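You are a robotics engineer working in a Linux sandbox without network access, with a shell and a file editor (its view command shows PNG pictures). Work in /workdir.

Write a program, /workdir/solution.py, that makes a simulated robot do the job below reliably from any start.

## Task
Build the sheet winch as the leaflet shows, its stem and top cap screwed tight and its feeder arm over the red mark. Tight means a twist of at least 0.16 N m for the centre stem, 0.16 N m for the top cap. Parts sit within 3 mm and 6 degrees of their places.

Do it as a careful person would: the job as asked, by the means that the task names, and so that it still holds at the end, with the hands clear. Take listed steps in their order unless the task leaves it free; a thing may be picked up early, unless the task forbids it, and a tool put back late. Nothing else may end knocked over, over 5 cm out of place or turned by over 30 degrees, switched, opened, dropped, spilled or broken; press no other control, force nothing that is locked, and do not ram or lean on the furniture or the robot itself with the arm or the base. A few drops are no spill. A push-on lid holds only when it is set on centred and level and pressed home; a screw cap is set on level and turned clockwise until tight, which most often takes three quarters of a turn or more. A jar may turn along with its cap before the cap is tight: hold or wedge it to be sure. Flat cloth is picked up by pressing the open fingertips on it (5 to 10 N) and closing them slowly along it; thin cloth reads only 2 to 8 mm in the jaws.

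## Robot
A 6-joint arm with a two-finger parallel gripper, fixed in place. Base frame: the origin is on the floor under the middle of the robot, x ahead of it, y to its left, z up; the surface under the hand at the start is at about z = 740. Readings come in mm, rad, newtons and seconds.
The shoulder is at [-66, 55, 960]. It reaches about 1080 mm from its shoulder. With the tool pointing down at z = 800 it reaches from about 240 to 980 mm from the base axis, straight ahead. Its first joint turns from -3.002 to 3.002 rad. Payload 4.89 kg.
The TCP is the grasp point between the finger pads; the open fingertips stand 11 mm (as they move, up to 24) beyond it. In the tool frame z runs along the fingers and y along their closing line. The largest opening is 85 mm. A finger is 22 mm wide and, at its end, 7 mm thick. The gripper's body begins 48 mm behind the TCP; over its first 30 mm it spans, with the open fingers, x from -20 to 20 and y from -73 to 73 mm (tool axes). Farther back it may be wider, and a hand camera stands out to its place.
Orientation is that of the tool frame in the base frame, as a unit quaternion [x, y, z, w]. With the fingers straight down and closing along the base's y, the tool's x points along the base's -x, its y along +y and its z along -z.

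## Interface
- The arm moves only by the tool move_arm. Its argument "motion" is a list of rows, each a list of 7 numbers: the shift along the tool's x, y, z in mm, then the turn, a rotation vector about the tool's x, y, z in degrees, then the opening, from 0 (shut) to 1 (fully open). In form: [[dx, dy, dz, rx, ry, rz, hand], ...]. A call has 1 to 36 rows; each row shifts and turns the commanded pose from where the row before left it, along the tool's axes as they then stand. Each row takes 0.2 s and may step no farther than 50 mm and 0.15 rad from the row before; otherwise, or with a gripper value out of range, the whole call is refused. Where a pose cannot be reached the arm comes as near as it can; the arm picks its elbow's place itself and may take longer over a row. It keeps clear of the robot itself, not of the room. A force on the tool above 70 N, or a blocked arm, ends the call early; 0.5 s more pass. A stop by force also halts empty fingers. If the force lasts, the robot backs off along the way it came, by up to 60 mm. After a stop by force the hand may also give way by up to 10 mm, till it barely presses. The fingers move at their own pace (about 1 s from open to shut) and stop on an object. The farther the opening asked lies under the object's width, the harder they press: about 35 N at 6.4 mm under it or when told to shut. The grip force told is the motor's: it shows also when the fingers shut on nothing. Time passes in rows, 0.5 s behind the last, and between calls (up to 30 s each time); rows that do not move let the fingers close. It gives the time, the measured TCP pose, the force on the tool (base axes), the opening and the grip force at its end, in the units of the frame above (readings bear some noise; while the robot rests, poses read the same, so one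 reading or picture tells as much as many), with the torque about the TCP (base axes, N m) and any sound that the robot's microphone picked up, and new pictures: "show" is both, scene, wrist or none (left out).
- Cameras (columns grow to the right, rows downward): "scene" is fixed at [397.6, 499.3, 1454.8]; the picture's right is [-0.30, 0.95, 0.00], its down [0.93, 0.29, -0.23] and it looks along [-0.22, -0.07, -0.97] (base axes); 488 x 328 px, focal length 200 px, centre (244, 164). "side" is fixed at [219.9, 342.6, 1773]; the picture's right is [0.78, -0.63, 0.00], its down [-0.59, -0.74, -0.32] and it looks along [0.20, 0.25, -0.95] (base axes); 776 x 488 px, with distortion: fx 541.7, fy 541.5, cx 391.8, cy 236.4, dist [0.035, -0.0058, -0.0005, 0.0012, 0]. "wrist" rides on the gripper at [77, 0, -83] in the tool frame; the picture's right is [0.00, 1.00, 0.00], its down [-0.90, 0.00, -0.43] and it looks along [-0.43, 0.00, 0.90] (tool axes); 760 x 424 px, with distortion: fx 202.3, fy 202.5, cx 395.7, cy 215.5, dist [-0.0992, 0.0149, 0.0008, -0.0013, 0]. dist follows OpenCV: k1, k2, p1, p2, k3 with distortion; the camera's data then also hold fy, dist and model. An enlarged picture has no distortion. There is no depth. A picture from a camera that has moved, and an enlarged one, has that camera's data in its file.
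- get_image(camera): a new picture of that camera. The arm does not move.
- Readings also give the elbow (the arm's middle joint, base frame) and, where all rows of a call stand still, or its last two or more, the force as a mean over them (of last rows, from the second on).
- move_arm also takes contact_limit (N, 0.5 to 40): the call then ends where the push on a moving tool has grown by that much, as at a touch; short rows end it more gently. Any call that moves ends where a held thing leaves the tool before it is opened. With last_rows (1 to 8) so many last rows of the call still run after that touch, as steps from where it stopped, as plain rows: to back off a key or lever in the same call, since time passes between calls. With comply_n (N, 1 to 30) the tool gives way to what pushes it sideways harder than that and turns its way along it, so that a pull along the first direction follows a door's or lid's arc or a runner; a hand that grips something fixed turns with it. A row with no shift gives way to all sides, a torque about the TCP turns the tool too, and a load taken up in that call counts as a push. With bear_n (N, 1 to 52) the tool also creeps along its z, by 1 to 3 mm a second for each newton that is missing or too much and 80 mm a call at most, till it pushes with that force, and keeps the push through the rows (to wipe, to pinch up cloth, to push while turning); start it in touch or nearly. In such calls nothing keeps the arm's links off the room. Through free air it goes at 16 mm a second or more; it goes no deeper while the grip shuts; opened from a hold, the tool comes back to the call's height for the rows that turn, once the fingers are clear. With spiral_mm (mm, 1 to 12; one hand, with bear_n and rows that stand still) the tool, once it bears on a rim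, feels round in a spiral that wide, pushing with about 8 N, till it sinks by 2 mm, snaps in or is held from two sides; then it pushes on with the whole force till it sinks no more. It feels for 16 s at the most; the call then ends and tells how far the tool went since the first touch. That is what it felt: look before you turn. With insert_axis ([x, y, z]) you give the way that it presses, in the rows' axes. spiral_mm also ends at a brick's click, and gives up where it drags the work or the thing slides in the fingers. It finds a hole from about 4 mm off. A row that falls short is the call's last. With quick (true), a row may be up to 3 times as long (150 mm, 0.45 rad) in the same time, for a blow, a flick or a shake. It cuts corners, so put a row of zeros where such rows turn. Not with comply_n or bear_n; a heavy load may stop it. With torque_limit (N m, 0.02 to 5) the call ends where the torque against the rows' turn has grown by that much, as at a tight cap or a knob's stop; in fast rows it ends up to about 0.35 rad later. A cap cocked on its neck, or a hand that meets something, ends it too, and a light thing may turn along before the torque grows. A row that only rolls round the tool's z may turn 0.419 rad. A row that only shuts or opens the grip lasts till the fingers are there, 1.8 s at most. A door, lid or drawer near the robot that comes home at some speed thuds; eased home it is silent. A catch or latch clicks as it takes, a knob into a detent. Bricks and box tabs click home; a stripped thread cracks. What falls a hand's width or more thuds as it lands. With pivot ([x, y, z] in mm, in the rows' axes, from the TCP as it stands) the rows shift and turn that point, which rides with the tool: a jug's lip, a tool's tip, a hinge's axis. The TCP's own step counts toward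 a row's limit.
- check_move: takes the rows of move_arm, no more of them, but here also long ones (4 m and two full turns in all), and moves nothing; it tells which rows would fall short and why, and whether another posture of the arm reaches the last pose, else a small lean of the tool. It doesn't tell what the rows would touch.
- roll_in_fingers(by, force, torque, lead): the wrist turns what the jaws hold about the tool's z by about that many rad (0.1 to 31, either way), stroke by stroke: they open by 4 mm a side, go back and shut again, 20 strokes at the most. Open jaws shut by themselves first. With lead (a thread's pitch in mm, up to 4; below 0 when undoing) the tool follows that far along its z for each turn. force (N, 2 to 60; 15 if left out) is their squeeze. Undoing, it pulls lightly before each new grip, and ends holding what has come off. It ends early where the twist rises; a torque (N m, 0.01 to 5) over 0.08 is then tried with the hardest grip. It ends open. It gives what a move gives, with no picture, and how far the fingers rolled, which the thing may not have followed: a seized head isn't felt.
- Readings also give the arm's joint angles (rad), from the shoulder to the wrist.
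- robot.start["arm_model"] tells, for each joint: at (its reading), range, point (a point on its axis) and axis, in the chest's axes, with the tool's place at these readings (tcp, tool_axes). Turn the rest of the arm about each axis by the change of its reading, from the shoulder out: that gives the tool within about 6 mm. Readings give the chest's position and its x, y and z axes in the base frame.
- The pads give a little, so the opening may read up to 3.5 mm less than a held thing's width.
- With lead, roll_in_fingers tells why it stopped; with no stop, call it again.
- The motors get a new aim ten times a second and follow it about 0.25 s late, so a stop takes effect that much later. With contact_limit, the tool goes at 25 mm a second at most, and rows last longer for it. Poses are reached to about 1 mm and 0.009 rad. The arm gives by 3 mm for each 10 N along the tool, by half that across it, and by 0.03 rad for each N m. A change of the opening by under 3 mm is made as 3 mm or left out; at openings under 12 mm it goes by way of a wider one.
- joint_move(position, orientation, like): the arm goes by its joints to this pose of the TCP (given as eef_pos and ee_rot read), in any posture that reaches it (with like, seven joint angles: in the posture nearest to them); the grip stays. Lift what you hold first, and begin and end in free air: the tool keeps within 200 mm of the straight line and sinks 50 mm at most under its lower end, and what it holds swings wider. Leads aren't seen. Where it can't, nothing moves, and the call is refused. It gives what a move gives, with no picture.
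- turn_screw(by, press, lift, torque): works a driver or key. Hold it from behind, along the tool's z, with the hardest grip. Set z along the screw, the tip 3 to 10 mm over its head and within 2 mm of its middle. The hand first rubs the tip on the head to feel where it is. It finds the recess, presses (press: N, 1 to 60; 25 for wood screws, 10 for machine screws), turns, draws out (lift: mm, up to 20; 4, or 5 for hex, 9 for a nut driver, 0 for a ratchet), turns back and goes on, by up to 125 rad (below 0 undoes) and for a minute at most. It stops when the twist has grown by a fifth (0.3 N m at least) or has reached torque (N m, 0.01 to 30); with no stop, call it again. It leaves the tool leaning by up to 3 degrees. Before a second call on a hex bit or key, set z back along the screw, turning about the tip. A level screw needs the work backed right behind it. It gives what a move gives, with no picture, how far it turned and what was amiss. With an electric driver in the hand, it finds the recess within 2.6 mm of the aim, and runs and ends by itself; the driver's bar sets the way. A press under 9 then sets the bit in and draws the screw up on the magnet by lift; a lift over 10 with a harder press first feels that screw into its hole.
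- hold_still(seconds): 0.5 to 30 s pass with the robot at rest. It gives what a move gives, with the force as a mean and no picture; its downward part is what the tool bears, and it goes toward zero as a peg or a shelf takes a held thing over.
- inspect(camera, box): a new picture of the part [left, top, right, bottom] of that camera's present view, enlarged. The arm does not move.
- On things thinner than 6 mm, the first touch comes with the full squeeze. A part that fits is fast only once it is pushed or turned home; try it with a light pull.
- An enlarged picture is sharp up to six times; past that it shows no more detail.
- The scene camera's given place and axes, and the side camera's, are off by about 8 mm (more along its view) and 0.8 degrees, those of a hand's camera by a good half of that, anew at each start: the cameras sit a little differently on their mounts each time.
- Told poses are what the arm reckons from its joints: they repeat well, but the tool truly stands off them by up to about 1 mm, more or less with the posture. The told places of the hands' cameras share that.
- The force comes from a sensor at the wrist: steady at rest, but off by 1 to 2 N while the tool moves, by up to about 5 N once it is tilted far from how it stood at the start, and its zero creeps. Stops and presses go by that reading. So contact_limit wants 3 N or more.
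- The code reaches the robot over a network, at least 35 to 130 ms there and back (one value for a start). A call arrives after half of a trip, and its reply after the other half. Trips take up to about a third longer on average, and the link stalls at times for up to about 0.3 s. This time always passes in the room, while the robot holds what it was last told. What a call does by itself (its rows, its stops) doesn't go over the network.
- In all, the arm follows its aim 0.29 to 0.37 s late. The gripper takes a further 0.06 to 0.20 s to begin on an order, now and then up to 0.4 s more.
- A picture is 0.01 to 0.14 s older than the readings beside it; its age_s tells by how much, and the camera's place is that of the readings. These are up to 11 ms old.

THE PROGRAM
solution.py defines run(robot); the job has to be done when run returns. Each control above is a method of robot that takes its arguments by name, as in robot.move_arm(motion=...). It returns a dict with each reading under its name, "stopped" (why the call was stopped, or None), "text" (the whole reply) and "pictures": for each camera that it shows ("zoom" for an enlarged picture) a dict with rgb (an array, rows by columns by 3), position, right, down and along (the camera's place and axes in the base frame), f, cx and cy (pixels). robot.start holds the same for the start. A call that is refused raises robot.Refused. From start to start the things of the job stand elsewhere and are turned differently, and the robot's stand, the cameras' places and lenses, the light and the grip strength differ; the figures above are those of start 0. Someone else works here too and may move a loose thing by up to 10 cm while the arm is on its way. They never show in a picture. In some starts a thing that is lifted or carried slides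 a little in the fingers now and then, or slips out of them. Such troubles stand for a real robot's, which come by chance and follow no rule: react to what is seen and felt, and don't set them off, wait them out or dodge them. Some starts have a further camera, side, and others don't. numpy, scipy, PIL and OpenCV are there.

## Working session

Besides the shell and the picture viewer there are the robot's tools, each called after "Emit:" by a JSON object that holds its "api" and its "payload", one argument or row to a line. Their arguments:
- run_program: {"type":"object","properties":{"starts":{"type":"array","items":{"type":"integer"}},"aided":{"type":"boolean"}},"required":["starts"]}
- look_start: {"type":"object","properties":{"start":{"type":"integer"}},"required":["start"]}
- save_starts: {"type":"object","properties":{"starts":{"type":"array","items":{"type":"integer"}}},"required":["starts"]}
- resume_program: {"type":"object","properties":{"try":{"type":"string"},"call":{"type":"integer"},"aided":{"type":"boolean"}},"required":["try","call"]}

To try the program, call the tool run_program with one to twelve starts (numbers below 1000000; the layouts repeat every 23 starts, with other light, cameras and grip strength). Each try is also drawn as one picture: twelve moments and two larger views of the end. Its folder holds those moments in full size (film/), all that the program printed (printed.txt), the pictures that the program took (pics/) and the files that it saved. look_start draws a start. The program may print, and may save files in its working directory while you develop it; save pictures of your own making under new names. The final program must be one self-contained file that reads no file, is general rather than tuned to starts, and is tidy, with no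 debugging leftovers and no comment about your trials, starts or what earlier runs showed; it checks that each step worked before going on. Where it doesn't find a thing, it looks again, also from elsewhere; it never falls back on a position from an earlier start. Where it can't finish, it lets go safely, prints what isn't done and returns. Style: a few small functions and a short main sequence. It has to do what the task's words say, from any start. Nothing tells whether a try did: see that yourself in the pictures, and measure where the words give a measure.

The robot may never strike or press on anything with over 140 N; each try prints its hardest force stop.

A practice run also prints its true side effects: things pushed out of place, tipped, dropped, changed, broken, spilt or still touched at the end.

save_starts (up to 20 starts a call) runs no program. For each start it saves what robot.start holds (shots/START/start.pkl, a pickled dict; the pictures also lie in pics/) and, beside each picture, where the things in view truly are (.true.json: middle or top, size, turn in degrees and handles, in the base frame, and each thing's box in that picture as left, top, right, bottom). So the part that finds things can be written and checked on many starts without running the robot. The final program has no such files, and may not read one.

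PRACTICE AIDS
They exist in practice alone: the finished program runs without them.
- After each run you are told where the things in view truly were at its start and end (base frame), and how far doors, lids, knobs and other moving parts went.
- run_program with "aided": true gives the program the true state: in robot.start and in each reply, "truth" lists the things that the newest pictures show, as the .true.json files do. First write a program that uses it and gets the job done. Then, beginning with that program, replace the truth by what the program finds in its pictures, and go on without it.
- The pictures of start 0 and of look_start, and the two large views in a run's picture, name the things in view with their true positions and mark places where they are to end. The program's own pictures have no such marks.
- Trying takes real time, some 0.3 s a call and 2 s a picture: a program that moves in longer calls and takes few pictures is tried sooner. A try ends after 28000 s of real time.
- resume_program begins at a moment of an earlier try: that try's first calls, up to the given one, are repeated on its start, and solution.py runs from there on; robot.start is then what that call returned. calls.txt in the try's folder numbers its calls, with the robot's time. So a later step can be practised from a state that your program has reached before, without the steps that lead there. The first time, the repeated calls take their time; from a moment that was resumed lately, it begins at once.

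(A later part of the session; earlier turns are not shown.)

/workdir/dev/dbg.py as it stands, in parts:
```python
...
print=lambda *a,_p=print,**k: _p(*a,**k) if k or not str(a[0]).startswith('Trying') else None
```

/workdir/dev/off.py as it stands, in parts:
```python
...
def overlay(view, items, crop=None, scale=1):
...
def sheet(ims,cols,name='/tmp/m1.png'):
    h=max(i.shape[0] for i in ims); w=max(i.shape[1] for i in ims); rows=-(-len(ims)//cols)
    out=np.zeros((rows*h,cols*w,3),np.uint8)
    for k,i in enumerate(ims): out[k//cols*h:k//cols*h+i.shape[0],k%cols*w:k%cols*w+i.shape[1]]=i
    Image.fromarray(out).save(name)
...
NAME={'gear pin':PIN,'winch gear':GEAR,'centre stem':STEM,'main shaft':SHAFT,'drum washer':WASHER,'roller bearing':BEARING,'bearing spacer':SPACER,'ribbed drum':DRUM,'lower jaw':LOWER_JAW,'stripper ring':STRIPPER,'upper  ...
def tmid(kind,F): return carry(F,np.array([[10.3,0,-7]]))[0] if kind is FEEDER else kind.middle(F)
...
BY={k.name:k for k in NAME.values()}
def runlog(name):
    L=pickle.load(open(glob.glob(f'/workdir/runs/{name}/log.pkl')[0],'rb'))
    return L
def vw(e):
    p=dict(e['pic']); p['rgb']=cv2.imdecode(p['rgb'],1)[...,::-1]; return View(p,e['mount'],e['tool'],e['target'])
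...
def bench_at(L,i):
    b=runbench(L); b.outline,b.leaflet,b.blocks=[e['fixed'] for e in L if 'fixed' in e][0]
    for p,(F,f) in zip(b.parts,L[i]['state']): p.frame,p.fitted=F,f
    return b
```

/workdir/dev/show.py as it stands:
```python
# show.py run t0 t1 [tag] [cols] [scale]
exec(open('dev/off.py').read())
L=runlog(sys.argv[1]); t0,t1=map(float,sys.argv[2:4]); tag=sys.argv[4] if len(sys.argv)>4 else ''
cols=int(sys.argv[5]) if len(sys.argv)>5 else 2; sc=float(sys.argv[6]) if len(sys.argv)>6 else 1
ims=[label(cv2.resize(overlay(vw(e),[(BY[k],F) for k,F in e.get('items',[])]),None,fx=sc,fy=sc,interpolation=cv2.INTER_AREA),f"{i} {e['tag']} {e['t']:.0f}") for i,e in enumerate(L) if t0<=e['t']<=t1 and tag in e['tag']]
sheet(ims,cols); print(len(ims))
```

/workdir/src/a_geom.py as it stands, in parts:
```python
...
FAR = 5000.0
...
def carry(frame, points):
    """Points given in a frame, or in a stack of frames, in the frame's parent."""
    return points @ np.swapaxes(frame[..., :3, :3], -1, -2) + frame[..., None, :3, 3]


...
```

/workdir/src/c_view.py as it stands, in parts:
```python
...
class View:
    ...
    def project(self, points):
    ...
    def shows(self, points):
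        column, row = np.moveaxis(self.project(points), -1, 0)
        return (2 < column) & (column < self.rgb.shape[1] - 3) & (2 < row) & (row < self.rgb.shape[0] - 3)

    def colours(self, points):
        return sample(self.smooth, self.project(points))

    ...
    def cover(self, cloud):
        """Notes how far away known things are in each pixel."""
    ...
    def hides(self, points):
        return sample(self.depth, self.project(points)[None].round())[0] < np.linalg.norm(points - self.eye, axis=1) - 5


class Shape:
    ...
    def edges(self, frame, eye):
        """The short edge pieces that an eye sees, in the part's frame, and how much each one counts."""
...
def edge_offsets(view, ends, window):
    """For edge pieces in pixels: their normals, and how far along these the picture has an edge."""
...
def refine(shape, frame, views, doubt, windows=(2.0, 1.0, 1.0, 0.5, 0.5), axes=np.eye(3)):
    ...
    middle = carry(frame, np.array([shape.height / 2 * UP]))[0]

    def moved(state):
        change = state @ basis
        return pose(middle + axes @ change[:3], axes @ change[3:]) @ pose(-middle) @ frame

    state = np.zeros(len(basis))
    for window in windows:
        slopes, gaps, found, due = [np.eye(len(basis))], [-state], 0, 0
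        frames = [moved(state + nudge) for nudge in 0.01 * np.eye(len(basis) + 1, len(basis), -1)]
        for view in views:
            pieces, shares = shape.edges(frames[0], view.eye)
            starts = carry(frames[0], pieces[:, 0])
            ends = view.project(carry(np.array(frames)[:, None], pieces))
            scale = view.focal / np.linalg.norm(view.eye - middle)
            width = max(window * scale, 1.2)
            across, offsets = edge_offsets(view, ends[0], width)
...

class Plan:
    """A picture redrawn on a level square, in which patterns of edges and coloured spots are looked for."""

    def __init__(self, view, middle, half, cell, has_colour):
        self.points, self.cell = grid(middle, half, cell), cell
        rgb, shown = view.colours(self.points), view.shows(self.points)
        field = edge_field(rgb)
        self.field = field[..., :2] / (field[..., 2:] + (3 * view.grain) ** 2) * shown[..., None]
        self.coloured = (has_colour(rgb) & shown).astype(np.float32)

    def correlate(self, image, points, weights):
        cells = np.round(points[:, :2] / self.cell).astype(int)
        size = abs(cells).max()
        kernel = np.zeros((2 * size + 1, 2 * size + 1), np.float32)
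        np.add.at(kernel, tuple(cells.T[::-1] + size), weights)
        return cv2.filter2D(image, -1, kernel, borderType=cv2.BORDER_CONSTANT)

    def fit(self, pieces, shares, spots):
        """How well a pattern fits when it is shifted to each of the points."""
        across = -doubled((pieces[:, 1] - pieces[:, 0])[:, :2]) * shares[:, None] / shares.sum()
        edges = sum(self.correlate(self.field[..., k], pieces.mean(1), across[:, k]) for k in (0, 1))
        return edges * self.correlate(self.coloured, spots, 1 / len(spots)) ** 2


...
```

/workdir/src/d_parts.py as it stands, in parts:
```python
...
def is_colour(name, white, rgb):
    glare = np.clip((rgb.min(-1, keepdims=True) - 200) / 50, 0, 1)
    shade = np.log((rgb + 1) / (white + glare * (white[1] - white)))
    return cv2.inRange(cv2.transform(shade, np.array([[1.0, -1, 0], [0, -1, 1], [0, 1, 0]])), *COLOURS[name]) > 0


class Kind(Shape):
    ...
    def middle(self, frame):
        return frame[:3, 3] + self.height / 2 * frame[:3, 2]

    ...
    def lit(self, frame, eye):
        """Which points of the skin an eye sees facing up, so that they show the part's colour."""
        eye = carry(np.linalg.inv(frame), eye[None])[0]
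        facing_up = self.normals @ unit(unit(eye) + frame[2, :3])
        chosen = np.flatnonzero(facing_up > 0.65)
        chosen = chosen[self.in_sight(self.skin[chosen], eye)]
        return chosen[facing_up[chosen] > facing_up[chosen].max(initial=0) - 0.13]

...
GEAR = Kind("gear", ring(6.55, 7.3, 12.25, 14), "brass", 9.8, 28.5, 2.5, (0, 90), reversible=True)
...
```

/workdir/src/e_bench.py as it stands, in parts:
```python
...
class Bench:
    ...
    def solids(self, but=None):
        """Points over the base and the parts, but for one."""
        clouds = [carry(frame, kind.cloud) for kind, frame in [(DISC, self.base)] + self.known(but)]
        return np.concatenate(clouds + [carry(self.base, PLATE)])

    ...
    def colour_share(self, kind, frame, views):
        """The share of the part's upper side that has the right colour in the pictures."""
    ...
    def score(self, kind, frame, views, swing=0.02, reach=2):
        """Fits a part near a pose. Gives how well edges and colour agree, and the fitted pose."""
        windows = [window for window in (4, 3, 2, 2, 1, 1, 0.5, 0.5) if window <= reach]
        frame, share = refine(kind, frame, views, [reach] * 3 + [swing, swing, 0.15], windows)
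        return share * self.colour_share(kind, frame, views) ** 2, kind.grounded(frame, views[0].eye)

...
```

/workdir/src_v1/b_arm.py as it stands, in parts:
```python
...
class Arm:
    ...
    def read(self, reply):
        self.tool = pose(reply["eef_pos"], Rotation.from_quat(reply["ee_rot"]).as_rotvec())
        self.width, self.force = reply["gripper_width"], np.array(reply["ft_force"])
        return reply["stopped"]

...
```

```bash
cd /workdir && cut -c1-200 runs/017_start3/log.txt | grep -v "stop:" | head -130; echo ------; cut -c1-200 runs/017_start9/log.txt | head -50
```

```text
[    5     9] base [341.9 498.  762. ]
[   29    47] calibrated [339.4 494.4 762. ] -44.99 [-2.8 -0.4 -1.3] [0.39, 0.41, -0.55]
[   48    82]   survey
[   48   144] stock missing [] leaflet True
[   48   144] == 0 gear pin
[   88   184]   ident gear pin exp [519. 463. 740.] 1.45 tilt 1 true-est [ 0.2  0.9 -0.6] tilt 0 yaw -133.0 z [740.0, 769.0] (0s)
[  102   209]   picked slant -0.2 tool 0.5 open 26 w 12.0 roll 0.06 grasp [ 0.1  0.2 38.9] score 0.90 true-est [-0.2  0.7 -0.6] tilt 0 yaw -133.0 z [740.0, 769.0]
[  105   214]   FORCED DROP at [517.8 463.3 809.7] 1/12
[  105   214] !! TROUBLE dropped
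[  113   228]   ident gear pin any [502. 472. 740.] 1.04 tilt 90 true-est [-0.3 -0.9 -0. ] tilt 90 yaw -117.0 z [740.0, 752.0] (1s)
[  127   250]   picked slant -44.6 tool 45.0 open 26 w 12.0 roll 0.67 grasp [ -0.2 -21.   36.5] score 0.77 true-est [-0.3 -1.1 -0.1] tilt 90 yaw -117.0 z [740.0, 752.0]
[  132   263]   in hand: moved [ 0.4 -0.2 -0.5] slant -44.2 share 0.77/0.77 true-est [-0.1  0.4 -0.8] tilt 179 yaw -29.0 z [782.0, 812.0]
[  141   278]   released z 789.5 tilt 0 F [0.4 2.3 2.8]
[  151   293]   ident gear pin exp [360. 474. 752.] 1.34 tilt 0 true-est [ 0.6  0.7 -2.1] tilt 180 yaw -29.0 z [752.0, 781.0] (0s)
[  151   293] == 1 gear pin
[  159   307]   ident gear pin exp [287. 794. 740.] 1.49 tilt 0 true-est [ 0.7  0.4 -0.5] tilt 0 yaw -76.0 z [740.0, 769.0] (0s)
[  177   333]   picked slant 0.1 tool -0.0 open 26 w 12.0 roll -0.09 grasp [-0.3 -0.  38.4] score 0.93 true-est [ 0.3  0.2 -0.6] tilt 0 yaw -76.0 z [740.0, 769.0]
[  180   339]   FORCED DROP at [309.7 585.3 814.3] 8/12
[  180   339] !! TROUBLE dropped
[  190   353]   ident gear pin any [318. 649. 740.] 0.93 tilt 90 true-est [ 0.3  0.5 -0. ] tilt 90 yaw -66.0 z [739.0, 753.0] (1s)
[  210   381]   picked slant -48.8 tool 41.0 open 26 w 12.0 roll -2.52 grasp [-0.2 20.7 32.2] score 0.84 true-est [-0.   0.4 -0.1] tilt 90 yaw -66.0 z [739.0, 753.0]
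[  217   398]   in hand: moved [ 0.1 -0.1 -0.8] slant -48.4 share 0.76/0.78 true-est [ 0.9 -0.4 -1.2] tilt 179 yaw 137.0 z [780.0, 810.0]
[  221   406]   released z 787.1 tilt 0 F [0.2 0.1 1.9]
[  230   421]   ident gear pin exp [319. 515. 752.] 1.40 tilt 0 true-est [-0.3  0.2 -1.9] tilt 180 yaw 133.0 z [752.0, 781.0] (0s)
[  230   421] == 2 gear
[  239   435]   ident gear exp [260. 939. 740.] 1.23 tilt 0 true-est [ 0.2  0.4 -0. ] tilt 0 yaw -18.0 z [740.0, 754.0] (0s)
[  253   455]   picked slant -20.0 tool -19.9 open 42.5 w 28.3 roll 0.0 grasp [-0.6 -1.9 28.7] score 0.84 true-est [-0.4  0.1 -0. ] tilt 0 yaw -18.0 z [740.0, 754.0]
[  255   458]   FORCED DROP at [259.4 939.2 801.3] 2/15
[  255   458] !! TROUBLE dropped
[  265   472]   ident gear any [260. 941. 740.] 0.96 tilt 0 true-est [ 0.2  0.6 -0. ] tilt 0 yaw -17.0 z [740.0, 754.0] (1s)
[  281   491]   picked slant -19.7 tool -20.1 open 42.5 w 28.3 roll -0.0 grasp [-0.6 -1.9 28.8] score 0.81 true-est [-0.3  0.1 -0. ] tilt 0 yaw -17.0 z [740.0, 754.0]
[  285   498]   in hand: moved [-0.1  0.1 -0.8] slant -19.6 share 0.78/0.78 true-est [ 0.6  0.1 -0.2] tilt 0 yaw 29.0 z [802.0, 816.0]
[  293   509]   released z 790.4 tilt 0 F [-0.8  2.4  0.8]
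[  302   519]   ident gear exp [360. 474. 762.] 1.18 tilt 0 true-est [ 0.2  0.6 -0.9] tilt 0 yaw 29.0 z [762.0, 776.0] (0s)
[  302   519] == 3 gear
[  310   528]   ident gear exp [177. 485. 740.] 1.20 tilt 0 true-est [ 0.5  0.3 -0. ] tilt 0 yaw 35.0 z [740.0, 754.0] (0s)
[  324   547]   picked slant 0.0 tool 0.1 open 42.5 w 28.3 roll 0.02 grasp [-0.3  0.1 26.7] score 0.81 true-est [ 0.2 -0.3 -0. ] tilt 0 yaw 35.0 z [740.0, 754.0]
[  327   552]   FORCED DROP at [318.2 515.9 827.1] 8/10
[  327   552] !! TROUBLE dropped
[  337   571]   ident gear any [223. 666. 740.] 0.00 (5s)
[  347   588]   ident gear exp [319. 515. 762.] 0.21 tilt 0 true-est [-55.3  -6.  -10.9] tilt 140 yaw 88.0 z [747.0, 783.0] (4s)
[  370   620]   survey
[  379   633]   ident gear any [176. 829. 740.] 0.00 (3s)
[  387   647]   ident gear any [276. 494. 747.] 0.69 tilt 40 true-est [ 0.5  0.7 -0.9] tilt 140 yaw 88.0 z [747.0, 783.0] (3s)
[  405   670]   picked slant -30.1 tool 10.2 open 42.5 w 27.9 roll 1.35 grasp [-6.2 -0.1 28.8] score 0.58 true-est [ 1.1  0.3 -2.4] tilt 140 yaw 88.0 z [747.0, 783.0]
[  408   677]   in hand: moved [ 0.4 -0.5 -0.6] slant -30.2 share 0.75/0.75 true-est [ 1.3  0.1 -0.9] tilt 179 yaw 109.0 z [799.0, 814.0]
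[  415   687]   released z 791.7 tilt 0 F [ 0.  -2.3  0.1]
[  424   701]   ident gear exp [319. 515. 762.] 1.27 tilt 0 true-est [-0.2  0.1 -0.5] tilt 180 yaw 109.0 z [762.0, 776.0] (0s)
[  424   701] == 4 centre stem
[  432   714]   ident centre stem exp [ 69. 860. 740.] 1.33 tilt 96 true-est [0.5 0.4 0.3] tilt 96 yaw -65.0 z [727.0, 792.0] (0s)
[  445   731]   picked slant -57.0 tool 39.3 open 40.4 w 26.8 roll 1.88 grasp [-16.9  -0.   74.6] score 0.90 true-est [0.4 0.  0.4] tilt 96 yaw -65.0 z [727.0, 792.0]
[  452   743]   FORCED DROP at [308.2 535.4 976.4] 20/26
[  452   743] !! TROUBLE dropped
[  463   759]   ident centre stem any [580. 490. 740.] 0.99 tilt 96 true-est [-0.  -0.1  0.4] tilt 96 yaw -30.0 z [722.0, 797.0] (2s)
[  483   780]   picked slant -48.7 tool 47.5 open 40.4 w 26.8 roll 2.93 grasp [-13.8  -1.4  76.2] score 0.85 true-est [-0.3 -0.1  0.3] tilt 96 yaw -30.0 z [722.0, 797.0]
[  489   790]   in hand: moved [-0.2  0.8 -0.5] slant -48.8 share 0.75/0.75 true-est [ 0.9  0.3 -1.2] tilt 1 yaw -61.0 z [796.0, 923.0]
[  497   805]   released z 843.6 tilt 0 F [ 0.  -4.7 -0.6]
[  508   819]   ident centre stem exp [339. 494. 762.] 0.97 tilt 0 true-est [-0.3  0.9 -0.1] tilt 0 yaw -61.0 z [767.0, 893.0] (0s)
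[  519   912]     roll: fingers rolled: 18.326 | strokes: 7
[  585   941]     roll: fingers rolled: 0.314 | strokes: 2 | stopped: the twist at the wrist rose to the torque asked for
[  615   953]   ident centre stem exp [339. 494. 762.] 0.96 tilt 0 true-est [-0.3  0.7 -0.3] tilt 0 yaw -61.0 z [762.0, 888.0] (0s)
[  615   953] == 5 main shaft
[  624   964]   ident main shaft exp [192. 695. 744.] 1.35 tilt 0 true-est [ 0.4  1.8 -2.2] tilt 0 yaw -50.0 z [744.0, 871.0] (0s)
[  641   987]   picked slant 0.1 tool 0.5 open 36.8 w 22.4 roll -0.01 grasp [  0.1  -0.4 140.5] score 0.83 true-est [ 0.2  1.1 -2.5] tilt 0 yaw -50.0 z [744.0, 871.0]
[  644   993]   FORCED DROP at [296.9 551.2 953. ] 7/11
[  644   993] !! TROUBLE dropped
[  652  1020]   ident main shaft exp [339. 494. 775.] 0.38 tilt 89 true-est [ 95.2 160.6 -35. ] tilt 89 yaw 80.0 z [733.0, 767.0] (15s)
[  672  1039] !! TROUBLE the main shaft is not where it was
[  681  1068]   ident main shaft exp [296. 538. 775.] 0.23 tilt 89 true-est [ 95.4 161.  -38.7] tilt 89 yaw 80.0 z [733.0, 767.0] (14s)
[  700  1112]   ident main shaft exp [339. 494. 775.] 0.35 tilt 89 true-est [  6.9 250.  -35.3] tilt 89 yaw 80.0 z [733.0, 767.0] (18s)
[  722  1135] !! TROUBLE the main shaft is not where it was
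[  731  1163]   ident main shaft exp [384. 449. 775.] 0.27 tilt 137 true-est [ 15.5 264.4 -74.8] tilt 89 yaw 80.0 z [733.0, 767.0] (13s)
[  750  1201]   ident main shaft exp [339. 494. 775.] 0.37 tilt 89 true-est [  8.6 250.8 -37.9] tilt 89 yaw 80.0 z [733.0, 767.0] (16s)
[  780  1237] !! TROUBLE the fingers did not get hold of the main shaft
[  789  1267]   ident main shaft exp [382. 448. 778.] 0.23 tilt 137 true-est [ 16.  264.4 -74.3] tilt 89 yaw 80.0 z [733.0, 767.0] (15s)
[  809  1306]   ident main shaft exp [339. 494. 775.] 0.41 tilt 89 true-est [  8.7 250.9 -37.2] tilt 89 yaw 80.0 z [733.0, 767.0] (15s)
[  809  1306] !! TROUBLE the hand can't get at the main shaft
[  832  1347]   ident main shaft exp [382. 448. 777.] 0.24 tilt 137 true-est [ 16.  264.6 -74.3] tilt 89 yaw 80.0 z [733.0, 767.0] (13s)
[  850  1385]   ident main shaft exp [339. 494. 775.] 0.38 tilt 89 true-est [  5.8 248.5 -36. ] tilt 89 yaw 80.0 z [733.0, 767.0] (14s)
[  869  1405] !! TROUBLE the main shaft is not where it was
[  878  1435]   ident main shaft exp [385. 451. 776.] 0.26 tilt 137 true-est [ 16.3 264.7 -76.7] tilt 89 yaw 80.0 z [733.0, 767.0] (15s)
[  898  1472]   ident main shaft exp [339. 494. 775.] 0.43 tilt 89 true-est [  8.7 251.  -37.8] tilt 89 yaw 80.0 z [733.0, 767.0] (14s)
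[  898  1473] !! TROUBLE the hand can't get at the main shaft
[  919  1514]   ident main shaft exp [382. 448. 778.] 0.25 tilt 137 true-est [ 16.3 264.6 -75.4] tilt 89 yaw 80.0 z [733.0, 767.0] (14s)
[  936  1533] Traceback (most recent call last):
  File "solution.py", line 1397, in run
    try: _run(Spy(robot))
         ~~~~^^^^^^^^^^^^
  File "solution.py", line 1297, in run
    fit(arm, bench, part)
    ~~~^^^^^^^^^^^^^^^^^^
  File "solution.py", line 1376, in fit
    def fit(arm,b,part): say(f'== {b.parts.index(part)} {part.kind.name}'); _fit(arm,b,part)
                                                                            ~~~~^^^^^^^^^^^^
  File "solution.py", line 1282, in fit
    advance(arm, bench, part)
    ~~~~~~~^^^^^^^^^^^^^^^^^^
  File "solution.py", line 1264, in advance
    locate(arm, bench, part)
    ~~~~~~^^^^^^^^^^^^^^^^^^
  File "solution.py", line 1348, in g
    try: r=f(*a,**k)
           ~^^^^^^^^
  File "solution.py", line 1126, in locate
    seek(arm, bench, part, places(arm, bench, part, expected, view))
    ~~~~^^^^^^^^^^^^^^^^^^^^^^^^^^^^^^^^^^^^^^^^^^^^^^^^^^^^^^^^^^^^
  File "solution.py", line 1348, in g
    try: r=f(*a,**k)
           ~^^^^^^^^
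  File "solution.py", line 1082, in seek
    views.append(arm.look(middle, part.kind.reach + 40))
                 ~~~~~~~~^^^^^^^^^^^^^^^^^^^^^^^^^^^^^^
  File "solution.py", line 1331, in _l
    if time.time()-DBG.t0>DBG.limit: raise SystemError('out of time')
                                     ^^^^^^^^^^^^^^^^^^^^^^^^^^^^^^^^
SystemError: out of time

[  936  1533] end 5
------
[    5    10] base [587.2 105.1 762. ]
[   30    46] calibrated [589.3 109.5 762. ] -89.88 [ 0.3  1.5 -3.4] [-0.04, 0.62, 0.23]
[   50    82]   survey
[   50   123] stock missing [] leaflet True
[   50   123] == 0 gear pin
[   89   165]   ident gear pin exp [671. 548. 740.] 1.41 tilt 0 true-est [ 0.8  0.1 -0.5] tilt 0 yaw 113.0 z [740.0, 769.0] (0s)
[  106   191]   picked slant 0.0 tool 0.2 open 26 w 12.0 roll 0.04 grasp [ 0.   0.1 38.3] score 0.85 true-est [ 0.8  0.1 -0.6] tilt 0 yaw 113.0 z [740.0, 769.0]
[  112   202]   FORCED DROP at [589.2  80.1 814.7] 19/21
[  112   202] !! TROUBLE dropped
[  122   223]   ident gear pin exp [589.  80. 752.] 0.32 tilt 90 true-est [ 31.7 109.3  17. ] tilt 90 yaw -48.0 z [760.0, 776.0] (5s)
[  136   242]     stop: stopped in row 9: touch F [ 1.2 -0.3 -0.9] z 772.2 w 26.0 
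[  136   242] !! TROUBLE the fingers did not get hold of the gear pin
[  145   261]   ident gear pin exp [590.  35. 745.] 0.53 tilt 90 true-est [ 29.1 110.6  21.9] tilt 90 yaw -48.0 z [760.0, 776.0] (3s)
[  160   278]     stop: stopped in row 8: touch F [-1.  -0.8  1. ] z 775.8 w 26.0 
[  160   278] !! TROUBLE the fingers did not get hold of the gear pin
[  173   301]   ident gear pin exp [593.  33. 740.] 0.52 tilt 90 true-est [ 28.9 110.6  21.9] tilt 90 yaw -48.0 z [760.0, 776.0] (3s)
[  173   301] !! TROUBLE the hand can't get at the gear pin
[  183   322]   ident gear pin exp [593.  33. 740.] 0.52 tilt 90 true-est [ 28.2 110.8  21.9] tilt 90 yaw -48.0 z [760.0, 776.0] (5s)
[  183   322] !! TROUBLE the hand can't get at the gear pin
[  196   345]   ident gear pin exp [594.  33. 740.] 0.55 tilt 90 true-est [ 27.  110.7  21.9] tilt 90 yaw -48.0 z [760.0, 776.0] (5s)
[  196   345] !! TROUBLE the hand can't get at the gear pin
[  209   369]   ident gear pin exp [595.  33. 740.] 0.55 tilt 90 true-est [ 27.3 110.8  21.9] tilt 90 yaw -48.0 z [760.0, 776.0] (4s)
[  209   369] !! TROUBLE the hand can't get at the gear pin
[  220   390]   ident gear pin exp [595.  33. 740.] 0.53 tilt 90 true-est [ 27.1 110.7  21.9] tilt 90 yaw -48.0 z [760.0, 776.0] (5s)
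[  220   391] !! TROUBLE the hand can't get at the gear pin
[  233   414]   ident gear pin exp [595.  33. 740.] 0.55 tilt 90 true-est [ 25.5 110.6  21.9] tilt 90 yaw -48.0 z [760.0, 776.0] (4s)
[  233   414] !! TROUBLE the hand can't get at the gear pin
[  245   436]   ident gear pin exp [597.  33. 740.] 0.57 tilt 90 true-est [ 23.  110.6  21.9] tilt 90 yaw -48.0 z [760.0, 776.0] (4s)
[  245   437] !! TROUBLE the hand can't get at the gear pin
[  256   455]   ident gear pin exp [599.  33. 740.] 0.62 tilt 90 true-est [ 21.2 110.8  22. ] tilt 90 yaw -48.0 z [760.0, 776.0] (4s)
[  256   456] !! TROUBLE the hand can't get at the gear pin
[  268   474]   ident gear pin exp [601.  33. 740.] 0.60 tilt 90 true-est [ 21.1 110.6  21.9] tilt 90 yaw -48.0 z [760.0, 776.0] (4s)
[  268   475] !! TROUBLE the hand can't get at the gear pin
[  280   494]   ident gear pin exp [601.  33. 740.] 0.62 tilt 90 true-est [ 20.6 110.7  21.9] tilt 90 yaw -48.0 z [760.0, 776.0] (4s)
[  280   495] !! TROUBLE the hand can't get at the gear pin
[  292   511]   ident gear pin exp [601.  33. 740.] 0.61 tilt 90 true-est [ 20.4 110.7  21.9] tilt 90 yaw -48.0 z [760.0, 776.0] (4s)
[  292   511] !! TROUBLE the hand can't get at the gear pin
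[  303   528]   ident gear pin exp [602.  33. 740.] 0.61 tilt 90 true-est [ 20.4 110.7  21.9] tilt 90 yaw -48.0 z [760.0, 776.0] (5s)
[  303   528] !! TROUBLE the hand can't get at the gear pin
[  316   546]   ident gear pin exp [602.  33. 740.] 0.59 tilt 90 true-est [ 20.3 110.8  21.9] tilt 90 yaw -48.0 z [760.0, 776.0] (3s)
[  316   546] !! TROUBLE the hand can't get at the gear pin
[  316   546] !! TROUBLE the gear pin could not be fitted
[  321   551] end 0
```

```bash
cd /workdir && cat dev/t21.py dev/p21.sh 2>/dev/null | head -60; cat dev/t27.py; ls data runs | head -80; python dev/show.py 017_start0 733 800 pick 2 0.7
```

```text
exec(open('dev/off.py').read())
D=pickle.load(open('data/close.pkl','rb'))
sel=sys.argv[1].split(','); ims=[]; out={}
for i,d in enumerate(D):
    t=d['truth']; k=NAME[t['name']]
    if not (k.name in sel or str(i) in sel or sel==['all'] or sel==[f'm{i%2}']): continue
    b=Bench(*d['bench']); V=[vw(e) for e in d['views']]; place=np.r_[V[0].target[:2],TABLE]
    t0=time.time(); R=[]
    for resting in (True,False):
        G=b.guesses(k,V,place,resting); t1=time.time()
        for j,g in enumerate(G[:12]):
            sw=0.15*(not resting)
            F,sh=refine(k,g,V,[3,3,3,sw,sw,.15],(3,2,2,1,1,.5,.5)); R.append((sh*b.colour_share(k,F,V)**2*(1.25 if resting else 1),sh,F,'RL'[not resting]+str(j)))
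        if R and max(r[0] for r in R)>0.7: break
    R.sort(key=lambda r:-r[0])
    if not R: print(i,k.name,'none'); continue
    def err(F):
        tilt=np.degrees(np.arccos(F[2,2])); e=min(abs(tilt-t['tilt']),abs(180-tilt-t['tilt'])) if k.reversible else abs(tilt-t['tilt'])
        return np.linalg.norm(tmid(k,F)-t['centre']),e
    ok=[err(r[2])[0]<4 and err(r[2])[1]<8 for r in R]
    bad=[r[0] for r,o in zip(R,ok) if not o]; good=[r[0] for r,o in zip(R,ok) if o]
    s,sh,F,n=R[0]; out[i]=(s,F,ok[0])
    print(i,k.name[-9:],t['tilt'],'OK ' if ok[0] else 'BAD',f'e{sh:.2f} {n} g{max(good+[0]):.2f} b{max(bad+[0]):.2f} err %.1f %.1f'%err(F),f'dz {tmid(k,F)[2]-t["centre"][2]:.1f} t{t1-t0:.0f} ',flush=True)
    for v in V: ims.append(label(overlay(v,[(k,F)],(np.array(t['centre'],float),k.reach+10,int(sys.argv[2]) if len(sys.argv)>2 else 250),2),f"{i} {s:.2f}"))
pickle.dump(out,open(f'/tmp/fit_{sel[0]}.pkl','wb'))
if len(ims)<40: sheet(ims,int(sys.argv[3]) if len(sys.argv)>3 else 6)
export OMP_NUM_THREADS=1; python dev/t21.py m0 > /tmp/m0.txt 2>&1 & python dev/t21.py m1 > /tmp/m1.txt 2>&1; wait; cat /tmp/m0.txt /tmp/m1.txt | sort -k2,3 -s | cut -c1-130
exec(open('dev/off.py').read())
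P={};N={}
for n in sys.argv[1:]:
    L=runlog(n); b=runbench(L); b.outline,b.leaflet,b.blocks,K=pickle.load(open(f'data/bench_{n}.pkl','rb'))
    C=[e for e in L if e['tag']=='check']; k=0
    for e0,e1 in zip(C[::2],C[1::2]):
        p=b.parts[k]
        if e1['items'][0][0]!=p.kind.name: continue
        V=[vw(e0),vw(e1)]
        for v in V: v.cover(b.solids())
        s,F=best([b.score(p.kind,raised(p.seat,l),V) for l in (0,4,8)]); p.frame=F
        P.setdefault((k,p.kind.name),[]).append((s,p.is_seated(3),(F-p.seat)[2,3]))
        p.frame=p.seat; k+=1
        if k==16: break
        p=b.parts[k]
        for v in V: v.cover(b.solids())
        N.setdefault((k,p.kind.name),[]).append(best([b.score(p.kind,raised(p.seat,l),V) for l in (0,4,8)])[0])
for key in P: print(key,' '.join(f"{s:.2f}{'' if ok else '!'}" for s,ok,dz in P[key]),'| dz',' '.join(f'{dz:.1f}' for *_,dz in P[key][:6]),'| neg',' '.join(f'{s:.2f}' for s in sorted(N.get(key,[]))[-3:]))
data:
bench_013_start0.pkl
bench_014_start1.pkl
bench_014_start10.pkl
bench_014_start11.pkl
bench_014_start2.pkl
bench_014_start3.pkl
bench_014_start4.pkl
bench_014_start5.pkl
bench_014_start6.pkl
bench_014_start7.pkl
bench_014_start8.pkl
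bench_014_start9.pkl
cal0.pkl
cal1.pkl
cal10.pkl
cal11.pkl
cal2.pkl
cal3.pkl
cal4.pkl
cal5.pkl
cal6.pkl
cal7.pkl
cal8.pkl
cal9.pkl
close.pkl
close_true.pkl
s0.pkl
s1.pkl
s10.pkl
s11.pkl
s2.pkl
s3.pkl
s4.pkl
s5.pkl
s6.pkl
s7.pkl
s8.pkl
s9.pkl
true_frames.pkl

runs:
002_start0
003_start0
004_start0
005_start0
006_start0
007_start0
008_start0
009_start0
010_start0
011_start0
011_start1
011_start3
012_start10
012_start11
012_start2
012_start4
012_start5
012_start6
012_start7
012_start8
012_start9
013_start0
014_start1
014_start10
014_start11
014_start2
014_start3
014_start4
014_start5
014_start6
014_start7
014_start8
014_start9
015_start0
015_start1
015_start10
015_start11
015_start2
3
```

View /tmp/m1.png

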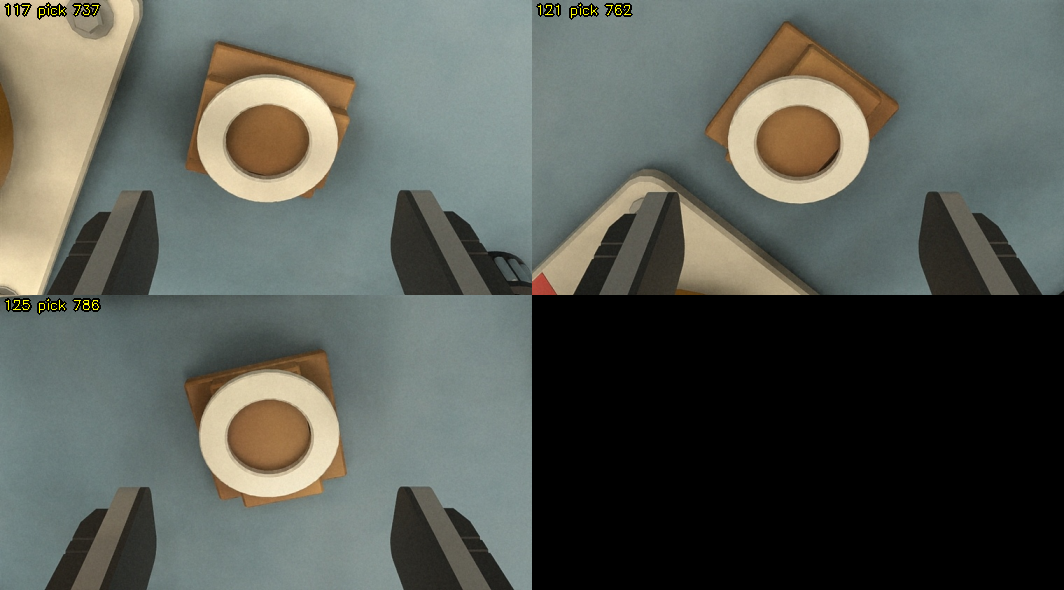

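```bash
cd /workdir && ls runs/017_start0; awk '{print}' runs/017_start0/calls.txt | grep -n -E "" | sed -n 1,5p | cut -c1-200; grep -E " 7(3[5-9]|4[0-9]|6[0-9]|7[0-3])\.[0-9]+" runs/017_start0/calls.txt | cut -c1-220 | head -40; python - <<'E'
exec(open('dev/off.py').read())
L=runlog('017_start0')
for i in (115,116,117,121,125):
    e=L[i]; print(i,e['tag'],e['t'],e['tool'][:3,3],[ (t['name'],t['centre'],t.get('size'),t['yaw']) for t in e['truth'] if 'washer' in t['name']])
    F=e['state'][6][0]; print(None if F is None else F[:3,3])
E
```

```text
calls.txt
film
film.png
log.pkl
log.txt
pics
printed.txt
solution.py
1:1 1.1 s move_arm
2:2 3.9 s move_arm
3:3 3.9 s inspect
4:4 6.6 s move_arm
5:5 6.7 s inspect
354 737.0 s move_arm
355 737.0 s inspect
356 738.2 s move_arm
357 739.3 s move_arm
358 740.4 s move_arm
359 741.5 s move_arm
360 744.0 s move_arm
361 745.7 s move_arm
362 747.6 s move_arm
369 761.5 s move_arm
370 761.5 s inspect
371 762.7 s move_arm
372 763.8 s move_arm
373 764.9 s move_arm
374 766.0 s move_arm
375 768.5 s move_arm
376 770.0 s move_arm
377 771.7 s move_arm
115 seek 730.4 [273.2 799.2 949.1] [('drum washer', [243.0, 729.0, 756.0], [47.0, 47.0, 4.0], -36.0)]
None
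116 seek 732.9 [220.8 683.4 949.7] [('drum washer', [243.0, 729.0, 756.0], [47.0, 47.0, 4.0], -36.0)]
None
117 pick 737.0 [242.  730.4 816.6] [('drum washer', [243.0, 729.0, 756.0], [47.0, 47.0, 4.0], -36.0)]
[243.05 729.82 755.38]
121 pick 761.5 [246.6 728.7 817.2] [('drum washer', [246.0, 728.0, 756.0], [47.0, 47.0, 4.0], -36.0)]
[246.22 728.88 755.29]
125 pick 786.5 [246.  727.  818.1] [('drum washer', [246.0, 726.0, 756.0], [47.0, 47.0, 4.0], -34.0)]
[245.79 727.08 755.93]
```

```bash
cd /workdir && python - <<'E'
import re
p='src/c_view.py'; s=open(p).read()
old=s[s.index("        slopes, gaps, found, due = "):s.index("class Plan:")]
new='''        slopes, gaps, edges = [np.eye(len(basis))], [-state], []
        frames = [moved(state + nudge) for nudge in 0.01 * np.eye(len(basis) + 1, len(basis), -1)]
        for view in views:
            pieces, shares = shape.edges(frames[0], view.eye)
            starts = carry(frames[0], pieces[:, 0])
            ends = view.project(carry(np.array(frames)[:, None], pieces))
            scale = view.focal / np.linalg.norm(view.eye - middle)
            width = max(window * scale, 1.2)
            across, offsets = edge_offsets(view, ends[0], width)
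            hidden = view.hides(starts)
            offsets[hidden | ~view.shows(starts)] = FAR
            weights = (offsets < FAR) * np.sqrt(shares * len(shares) / (1 + (2 * offsets / width) ** 2)) / width
            slopes.append((((ends[1:] - ends[0]).mean(2) * across).sum(-1) * weights).T / 0.01)
            gaps.append(offsets * weights)
            edges.append((across, shares * ~hidden / max(shares @ ~hidden, 0.4), abs(offsets) < max(0.3 * scale, 1.0)))
        state = state + np.linalg.lstsq(np.concatenate(slopes), np.concatenate(gaps), rcond=None)[0]
    across, due, found = (np.concatenate(column) for column in zip(*edges))
    return moved(state), found_share(across, due / len(views), found)


def found_share(across, due, found):
    """The share of the edges that were found, less if they all run the same way."""
    spreads = [np.linalg.det((across.T * weights) @ across) + 1e-9 for weights in (due * found, due)]
    global LAST; LAST = (due @ found, np.sqrt(spreads[0] / spreads[1]) * due.sum())
    return min(due @ found, np.sqrt(spreads[0] / spreads[1]) * due.sum())


'''
s=s.replace(old,new); open(p,'w').write(s)
E
cat > dev/t30.py <<'E'
exec(open('dev/off.py').read())
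# true and false scores of identify on logged seek pairs
import random
name=sys.argv[1]; L=runlog(name); rng=random.Random(1)
I=[i for i,e in enumerate(L) if 'ident' in e]
seen=set()
for i in I:
    kn,place,exp,s0,F0=L[i]['ident']; k=BY[kn]; key=(kn,tuple((place/8).round()))
    if key in seen: continue
    seen.add(key)
    b=bench_at(L,i); V=[vw(L[i-1]),vw(L[i])]
    for v in V: v.cover(b.solids())
    if F0 is None: continue
    T=[t for t in L[i]['truth'] if NAME.get(t['name']) is k]
    err=min([np.linalg.norm(tmid(k,F0)-t['centre']) for t in T]+[99])
    s,F=b.score(k,F0,V,0.02,2); c=b.colour_share(k,F,V)
    print(name[-2:],i,kn[-8:],'exp' if exp is not None else 'any','TRUE ' if err<5 else 'FALSE',f'tilt {np.degrees(np.arccos(F0[2,2])):.0f} old {LAST[0]:.2f} iso {LAST[1]:.2f} col {c:.2f}')
E
for n in 017_start0 017_start3 017_start9; do python dev/t30.py $n; done | sort -k5,6 -s
```

```text
t3 66 gear exp FALSE tilt 0 old 0.11 iso 0.11 col 0.99
t0 47 gear any TRUE  tilt 0 old 0.70 iso 0.69 col 1.00
t0 59 gear exp TRUE  tilt 0 old 0.72 iso 0.72 col 1.00
t0 62 gear exp TRUE  tilt 0 old 0.75 iso 0.75 col 0.81
t0 66 gear any TRUE  tilt 0 old 0.69 iso 0.69 col 0.72
t0 71 gear exp TRUE  tilt 1 old 0.65 iso 0.65 col 1.00
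t0 144 bearing exp TRUE  tilt 1 old 0.70 iso 0.70 col 1.00
t0 148 bearing any TRUE  tilt 0 old 0.60 iso 0.59 col 1.00
t3 48 gear exp TRUE  tilt 0 old 0.74 iso 0.74 col 1.00
t3 52 gear any TRUE  tilt 0 old 0.76 iso 0.76 col 1.00
t3 57 gear exp TRUE  tilt 0 old 0.72 iso 0.72 col 1.00
t3 60 gear exp TRUE  tilt 0 old 0.73 iso 0.73 col 1.00
t3 82 gear any TRUE  tilt 40 old 0.72 iso 0.71 col 0.95
t0 40 gear pin any TRUE  tilt 90 old 0.48 iso 0.51 col 1.00
t0 92 tre stem any TRUE  tilt 96 old 0.75 iso 0.74 col 0.94
t0 107 in shaft any TRUE  tilt 1 old 0.72 iso 0.71 col 1.00
t0 136 m washer any TRUE  tilt 0 old 0.61 iso 0.60 col 1.00
t3 28 gear pin any TRUE  tilt 90 old 0.80 iso 0.80 col 1.00
t3 40 gear pin any TRUE  tilt 90 old 0.74 iso 0.77 col 1.00
t3 94 tre stem any TRUE  tilt 96 old 0.78 iso 0.78 col 0.98
t0 78 tre stem exp FALSE tilt 0 old 0.14 iso 0.14 col 0.79
t3 109 in shaft exp FALSE tilt 89 old 0.33 iso 0.29 col 0.93
t3 113 in shaft exp FALSE tilt 89 old 0.17 iso 0.20 col 0.93
t3 119 in shaft exp FALSE tilt 137 old 0.33 iso 0.24 col 0.91
t9 28 gear pin exp FALSE tilt 90 old 0.31 iso 0.12 col 1.00
t9 32 gear pin exp FALSE tilt 90 old 0.35 iso 0.22 col 1.00
t9 36 gear pin exp FALSE tilt 90 old 0.33 iso 0.03 col 1.00
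t9 54 gear pin exp FALSE tilt 90 old 0.39 iso 0.20 col 1.00
t0 24 gear pin exp TRUE  tilt 0 old 0.82 iso 0.82 col 1.00
t0 33 gear pin exp TRUE  tilt 0 old 0.84 iso 0.83 col 1.00
t0 36 gear pin exp TRUE  tilt 0 old 0.77 iso 0.76 col 1.00
t0 45 gear pin exp TRUE  tilt 0 old 0.80 iso 0.80 col 1.00
t0 74 tre stem exp TRUE  tilt 96 old 0.83 iso 0.83 col 0.92
t0 103 in shaft exp TRUE  tilt 0 old 0.68 iso 0.67 col 1.00
t0 113 in shaft exp TRUE  tilt 0 old 0.85 iso 0.85 col 1.00
t0 116 m washer exp TRUE  tilt 0 old 0.75 iso 0.75 col 1.00
t0 124 m washer exp TRUE  tilt 1 old 0.65 iso 0.64 col 1.00
t0 132 m washer exp TRUE  tilt 26 old 0.71 iso 0.70 col 1.00
t0 141 m washer exp TRUE  tilt 0 old 0.60 iso 0.60 col 1.00
t3 24 gear pin exp TRUE  tilt 1 old 0.90 iso 0.90 col 1.00
t3 33 gear pin exp TRUE  tilt 0 old 0.84 iso 0.84 col 1.00
t3 36 gear pin exp TRUE  tilt 0 old 0.94 iso 0.94 col 1.00
t3 45 gear pin exp TRUE  tilt 0 old 0.85 iso 0.84 col 1.00
t3 90 tre stem exp TRUE  tilt 96 old 0.83 iso 0.82 col 0.99
t3 99 tre stem exp TRUE  tilt 0 old 0.59 iso 0.59 col 0.98
t3 105 in shaft exp TRUE  tilt 0 old 0.83 iso 0.83 col 1.00
t9 24 gear pin exp TRUE  tilt 0 old 0.86 iso 0.86 col 1.00
```

```bash
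cd /workdir && cat > /tmp/a.py <<'E'
exec(open('dev/off.py').read())
L=runlog('017_start0'); ims=[]
for i in (65,66):
    b=bench_at(L,i); v=vw(L[i]); F=L[66]['ident'][4]
    im=overlay(v,[],(GEAR.middle(F),25,400),2); ims.append(im)
    sp=carry(F,GEAR.skin); lit=GEAR.lit(F,v.eye); c=v.colours(sp[None])[0][lit]; ok=b.is_colour('brass')(c[None])[0]
    print(b.white,ok.mean(),c[~ok][::4][:8], c[ok][::6][:5])
sheet(ims,2)
E
python /tmp/a.py
```

```text
[220.09 202.05 166.51] 0.45 [[253.66 224.59 118.07]
 [252.89 229.14 125.36]
 [252.77 230.6  125.92]
 [252.6  231.64 124.31]
 [253.54 228.37 124.09]
 [254.63 227.95 119.91]] [[252.5  218.53 110.76]
 [253.79 221.96 113.65]
 [254.02 224.65 116.31]]
[220.09 202.05 166.51] 1.0 [] [[183.6  126.6   45.64]
 [183.81 125.55  45.13]
 [187.37 130.07  46.91]
 [188.73 130.74  45.03]
 [192.79 136.28  50.53]]
```

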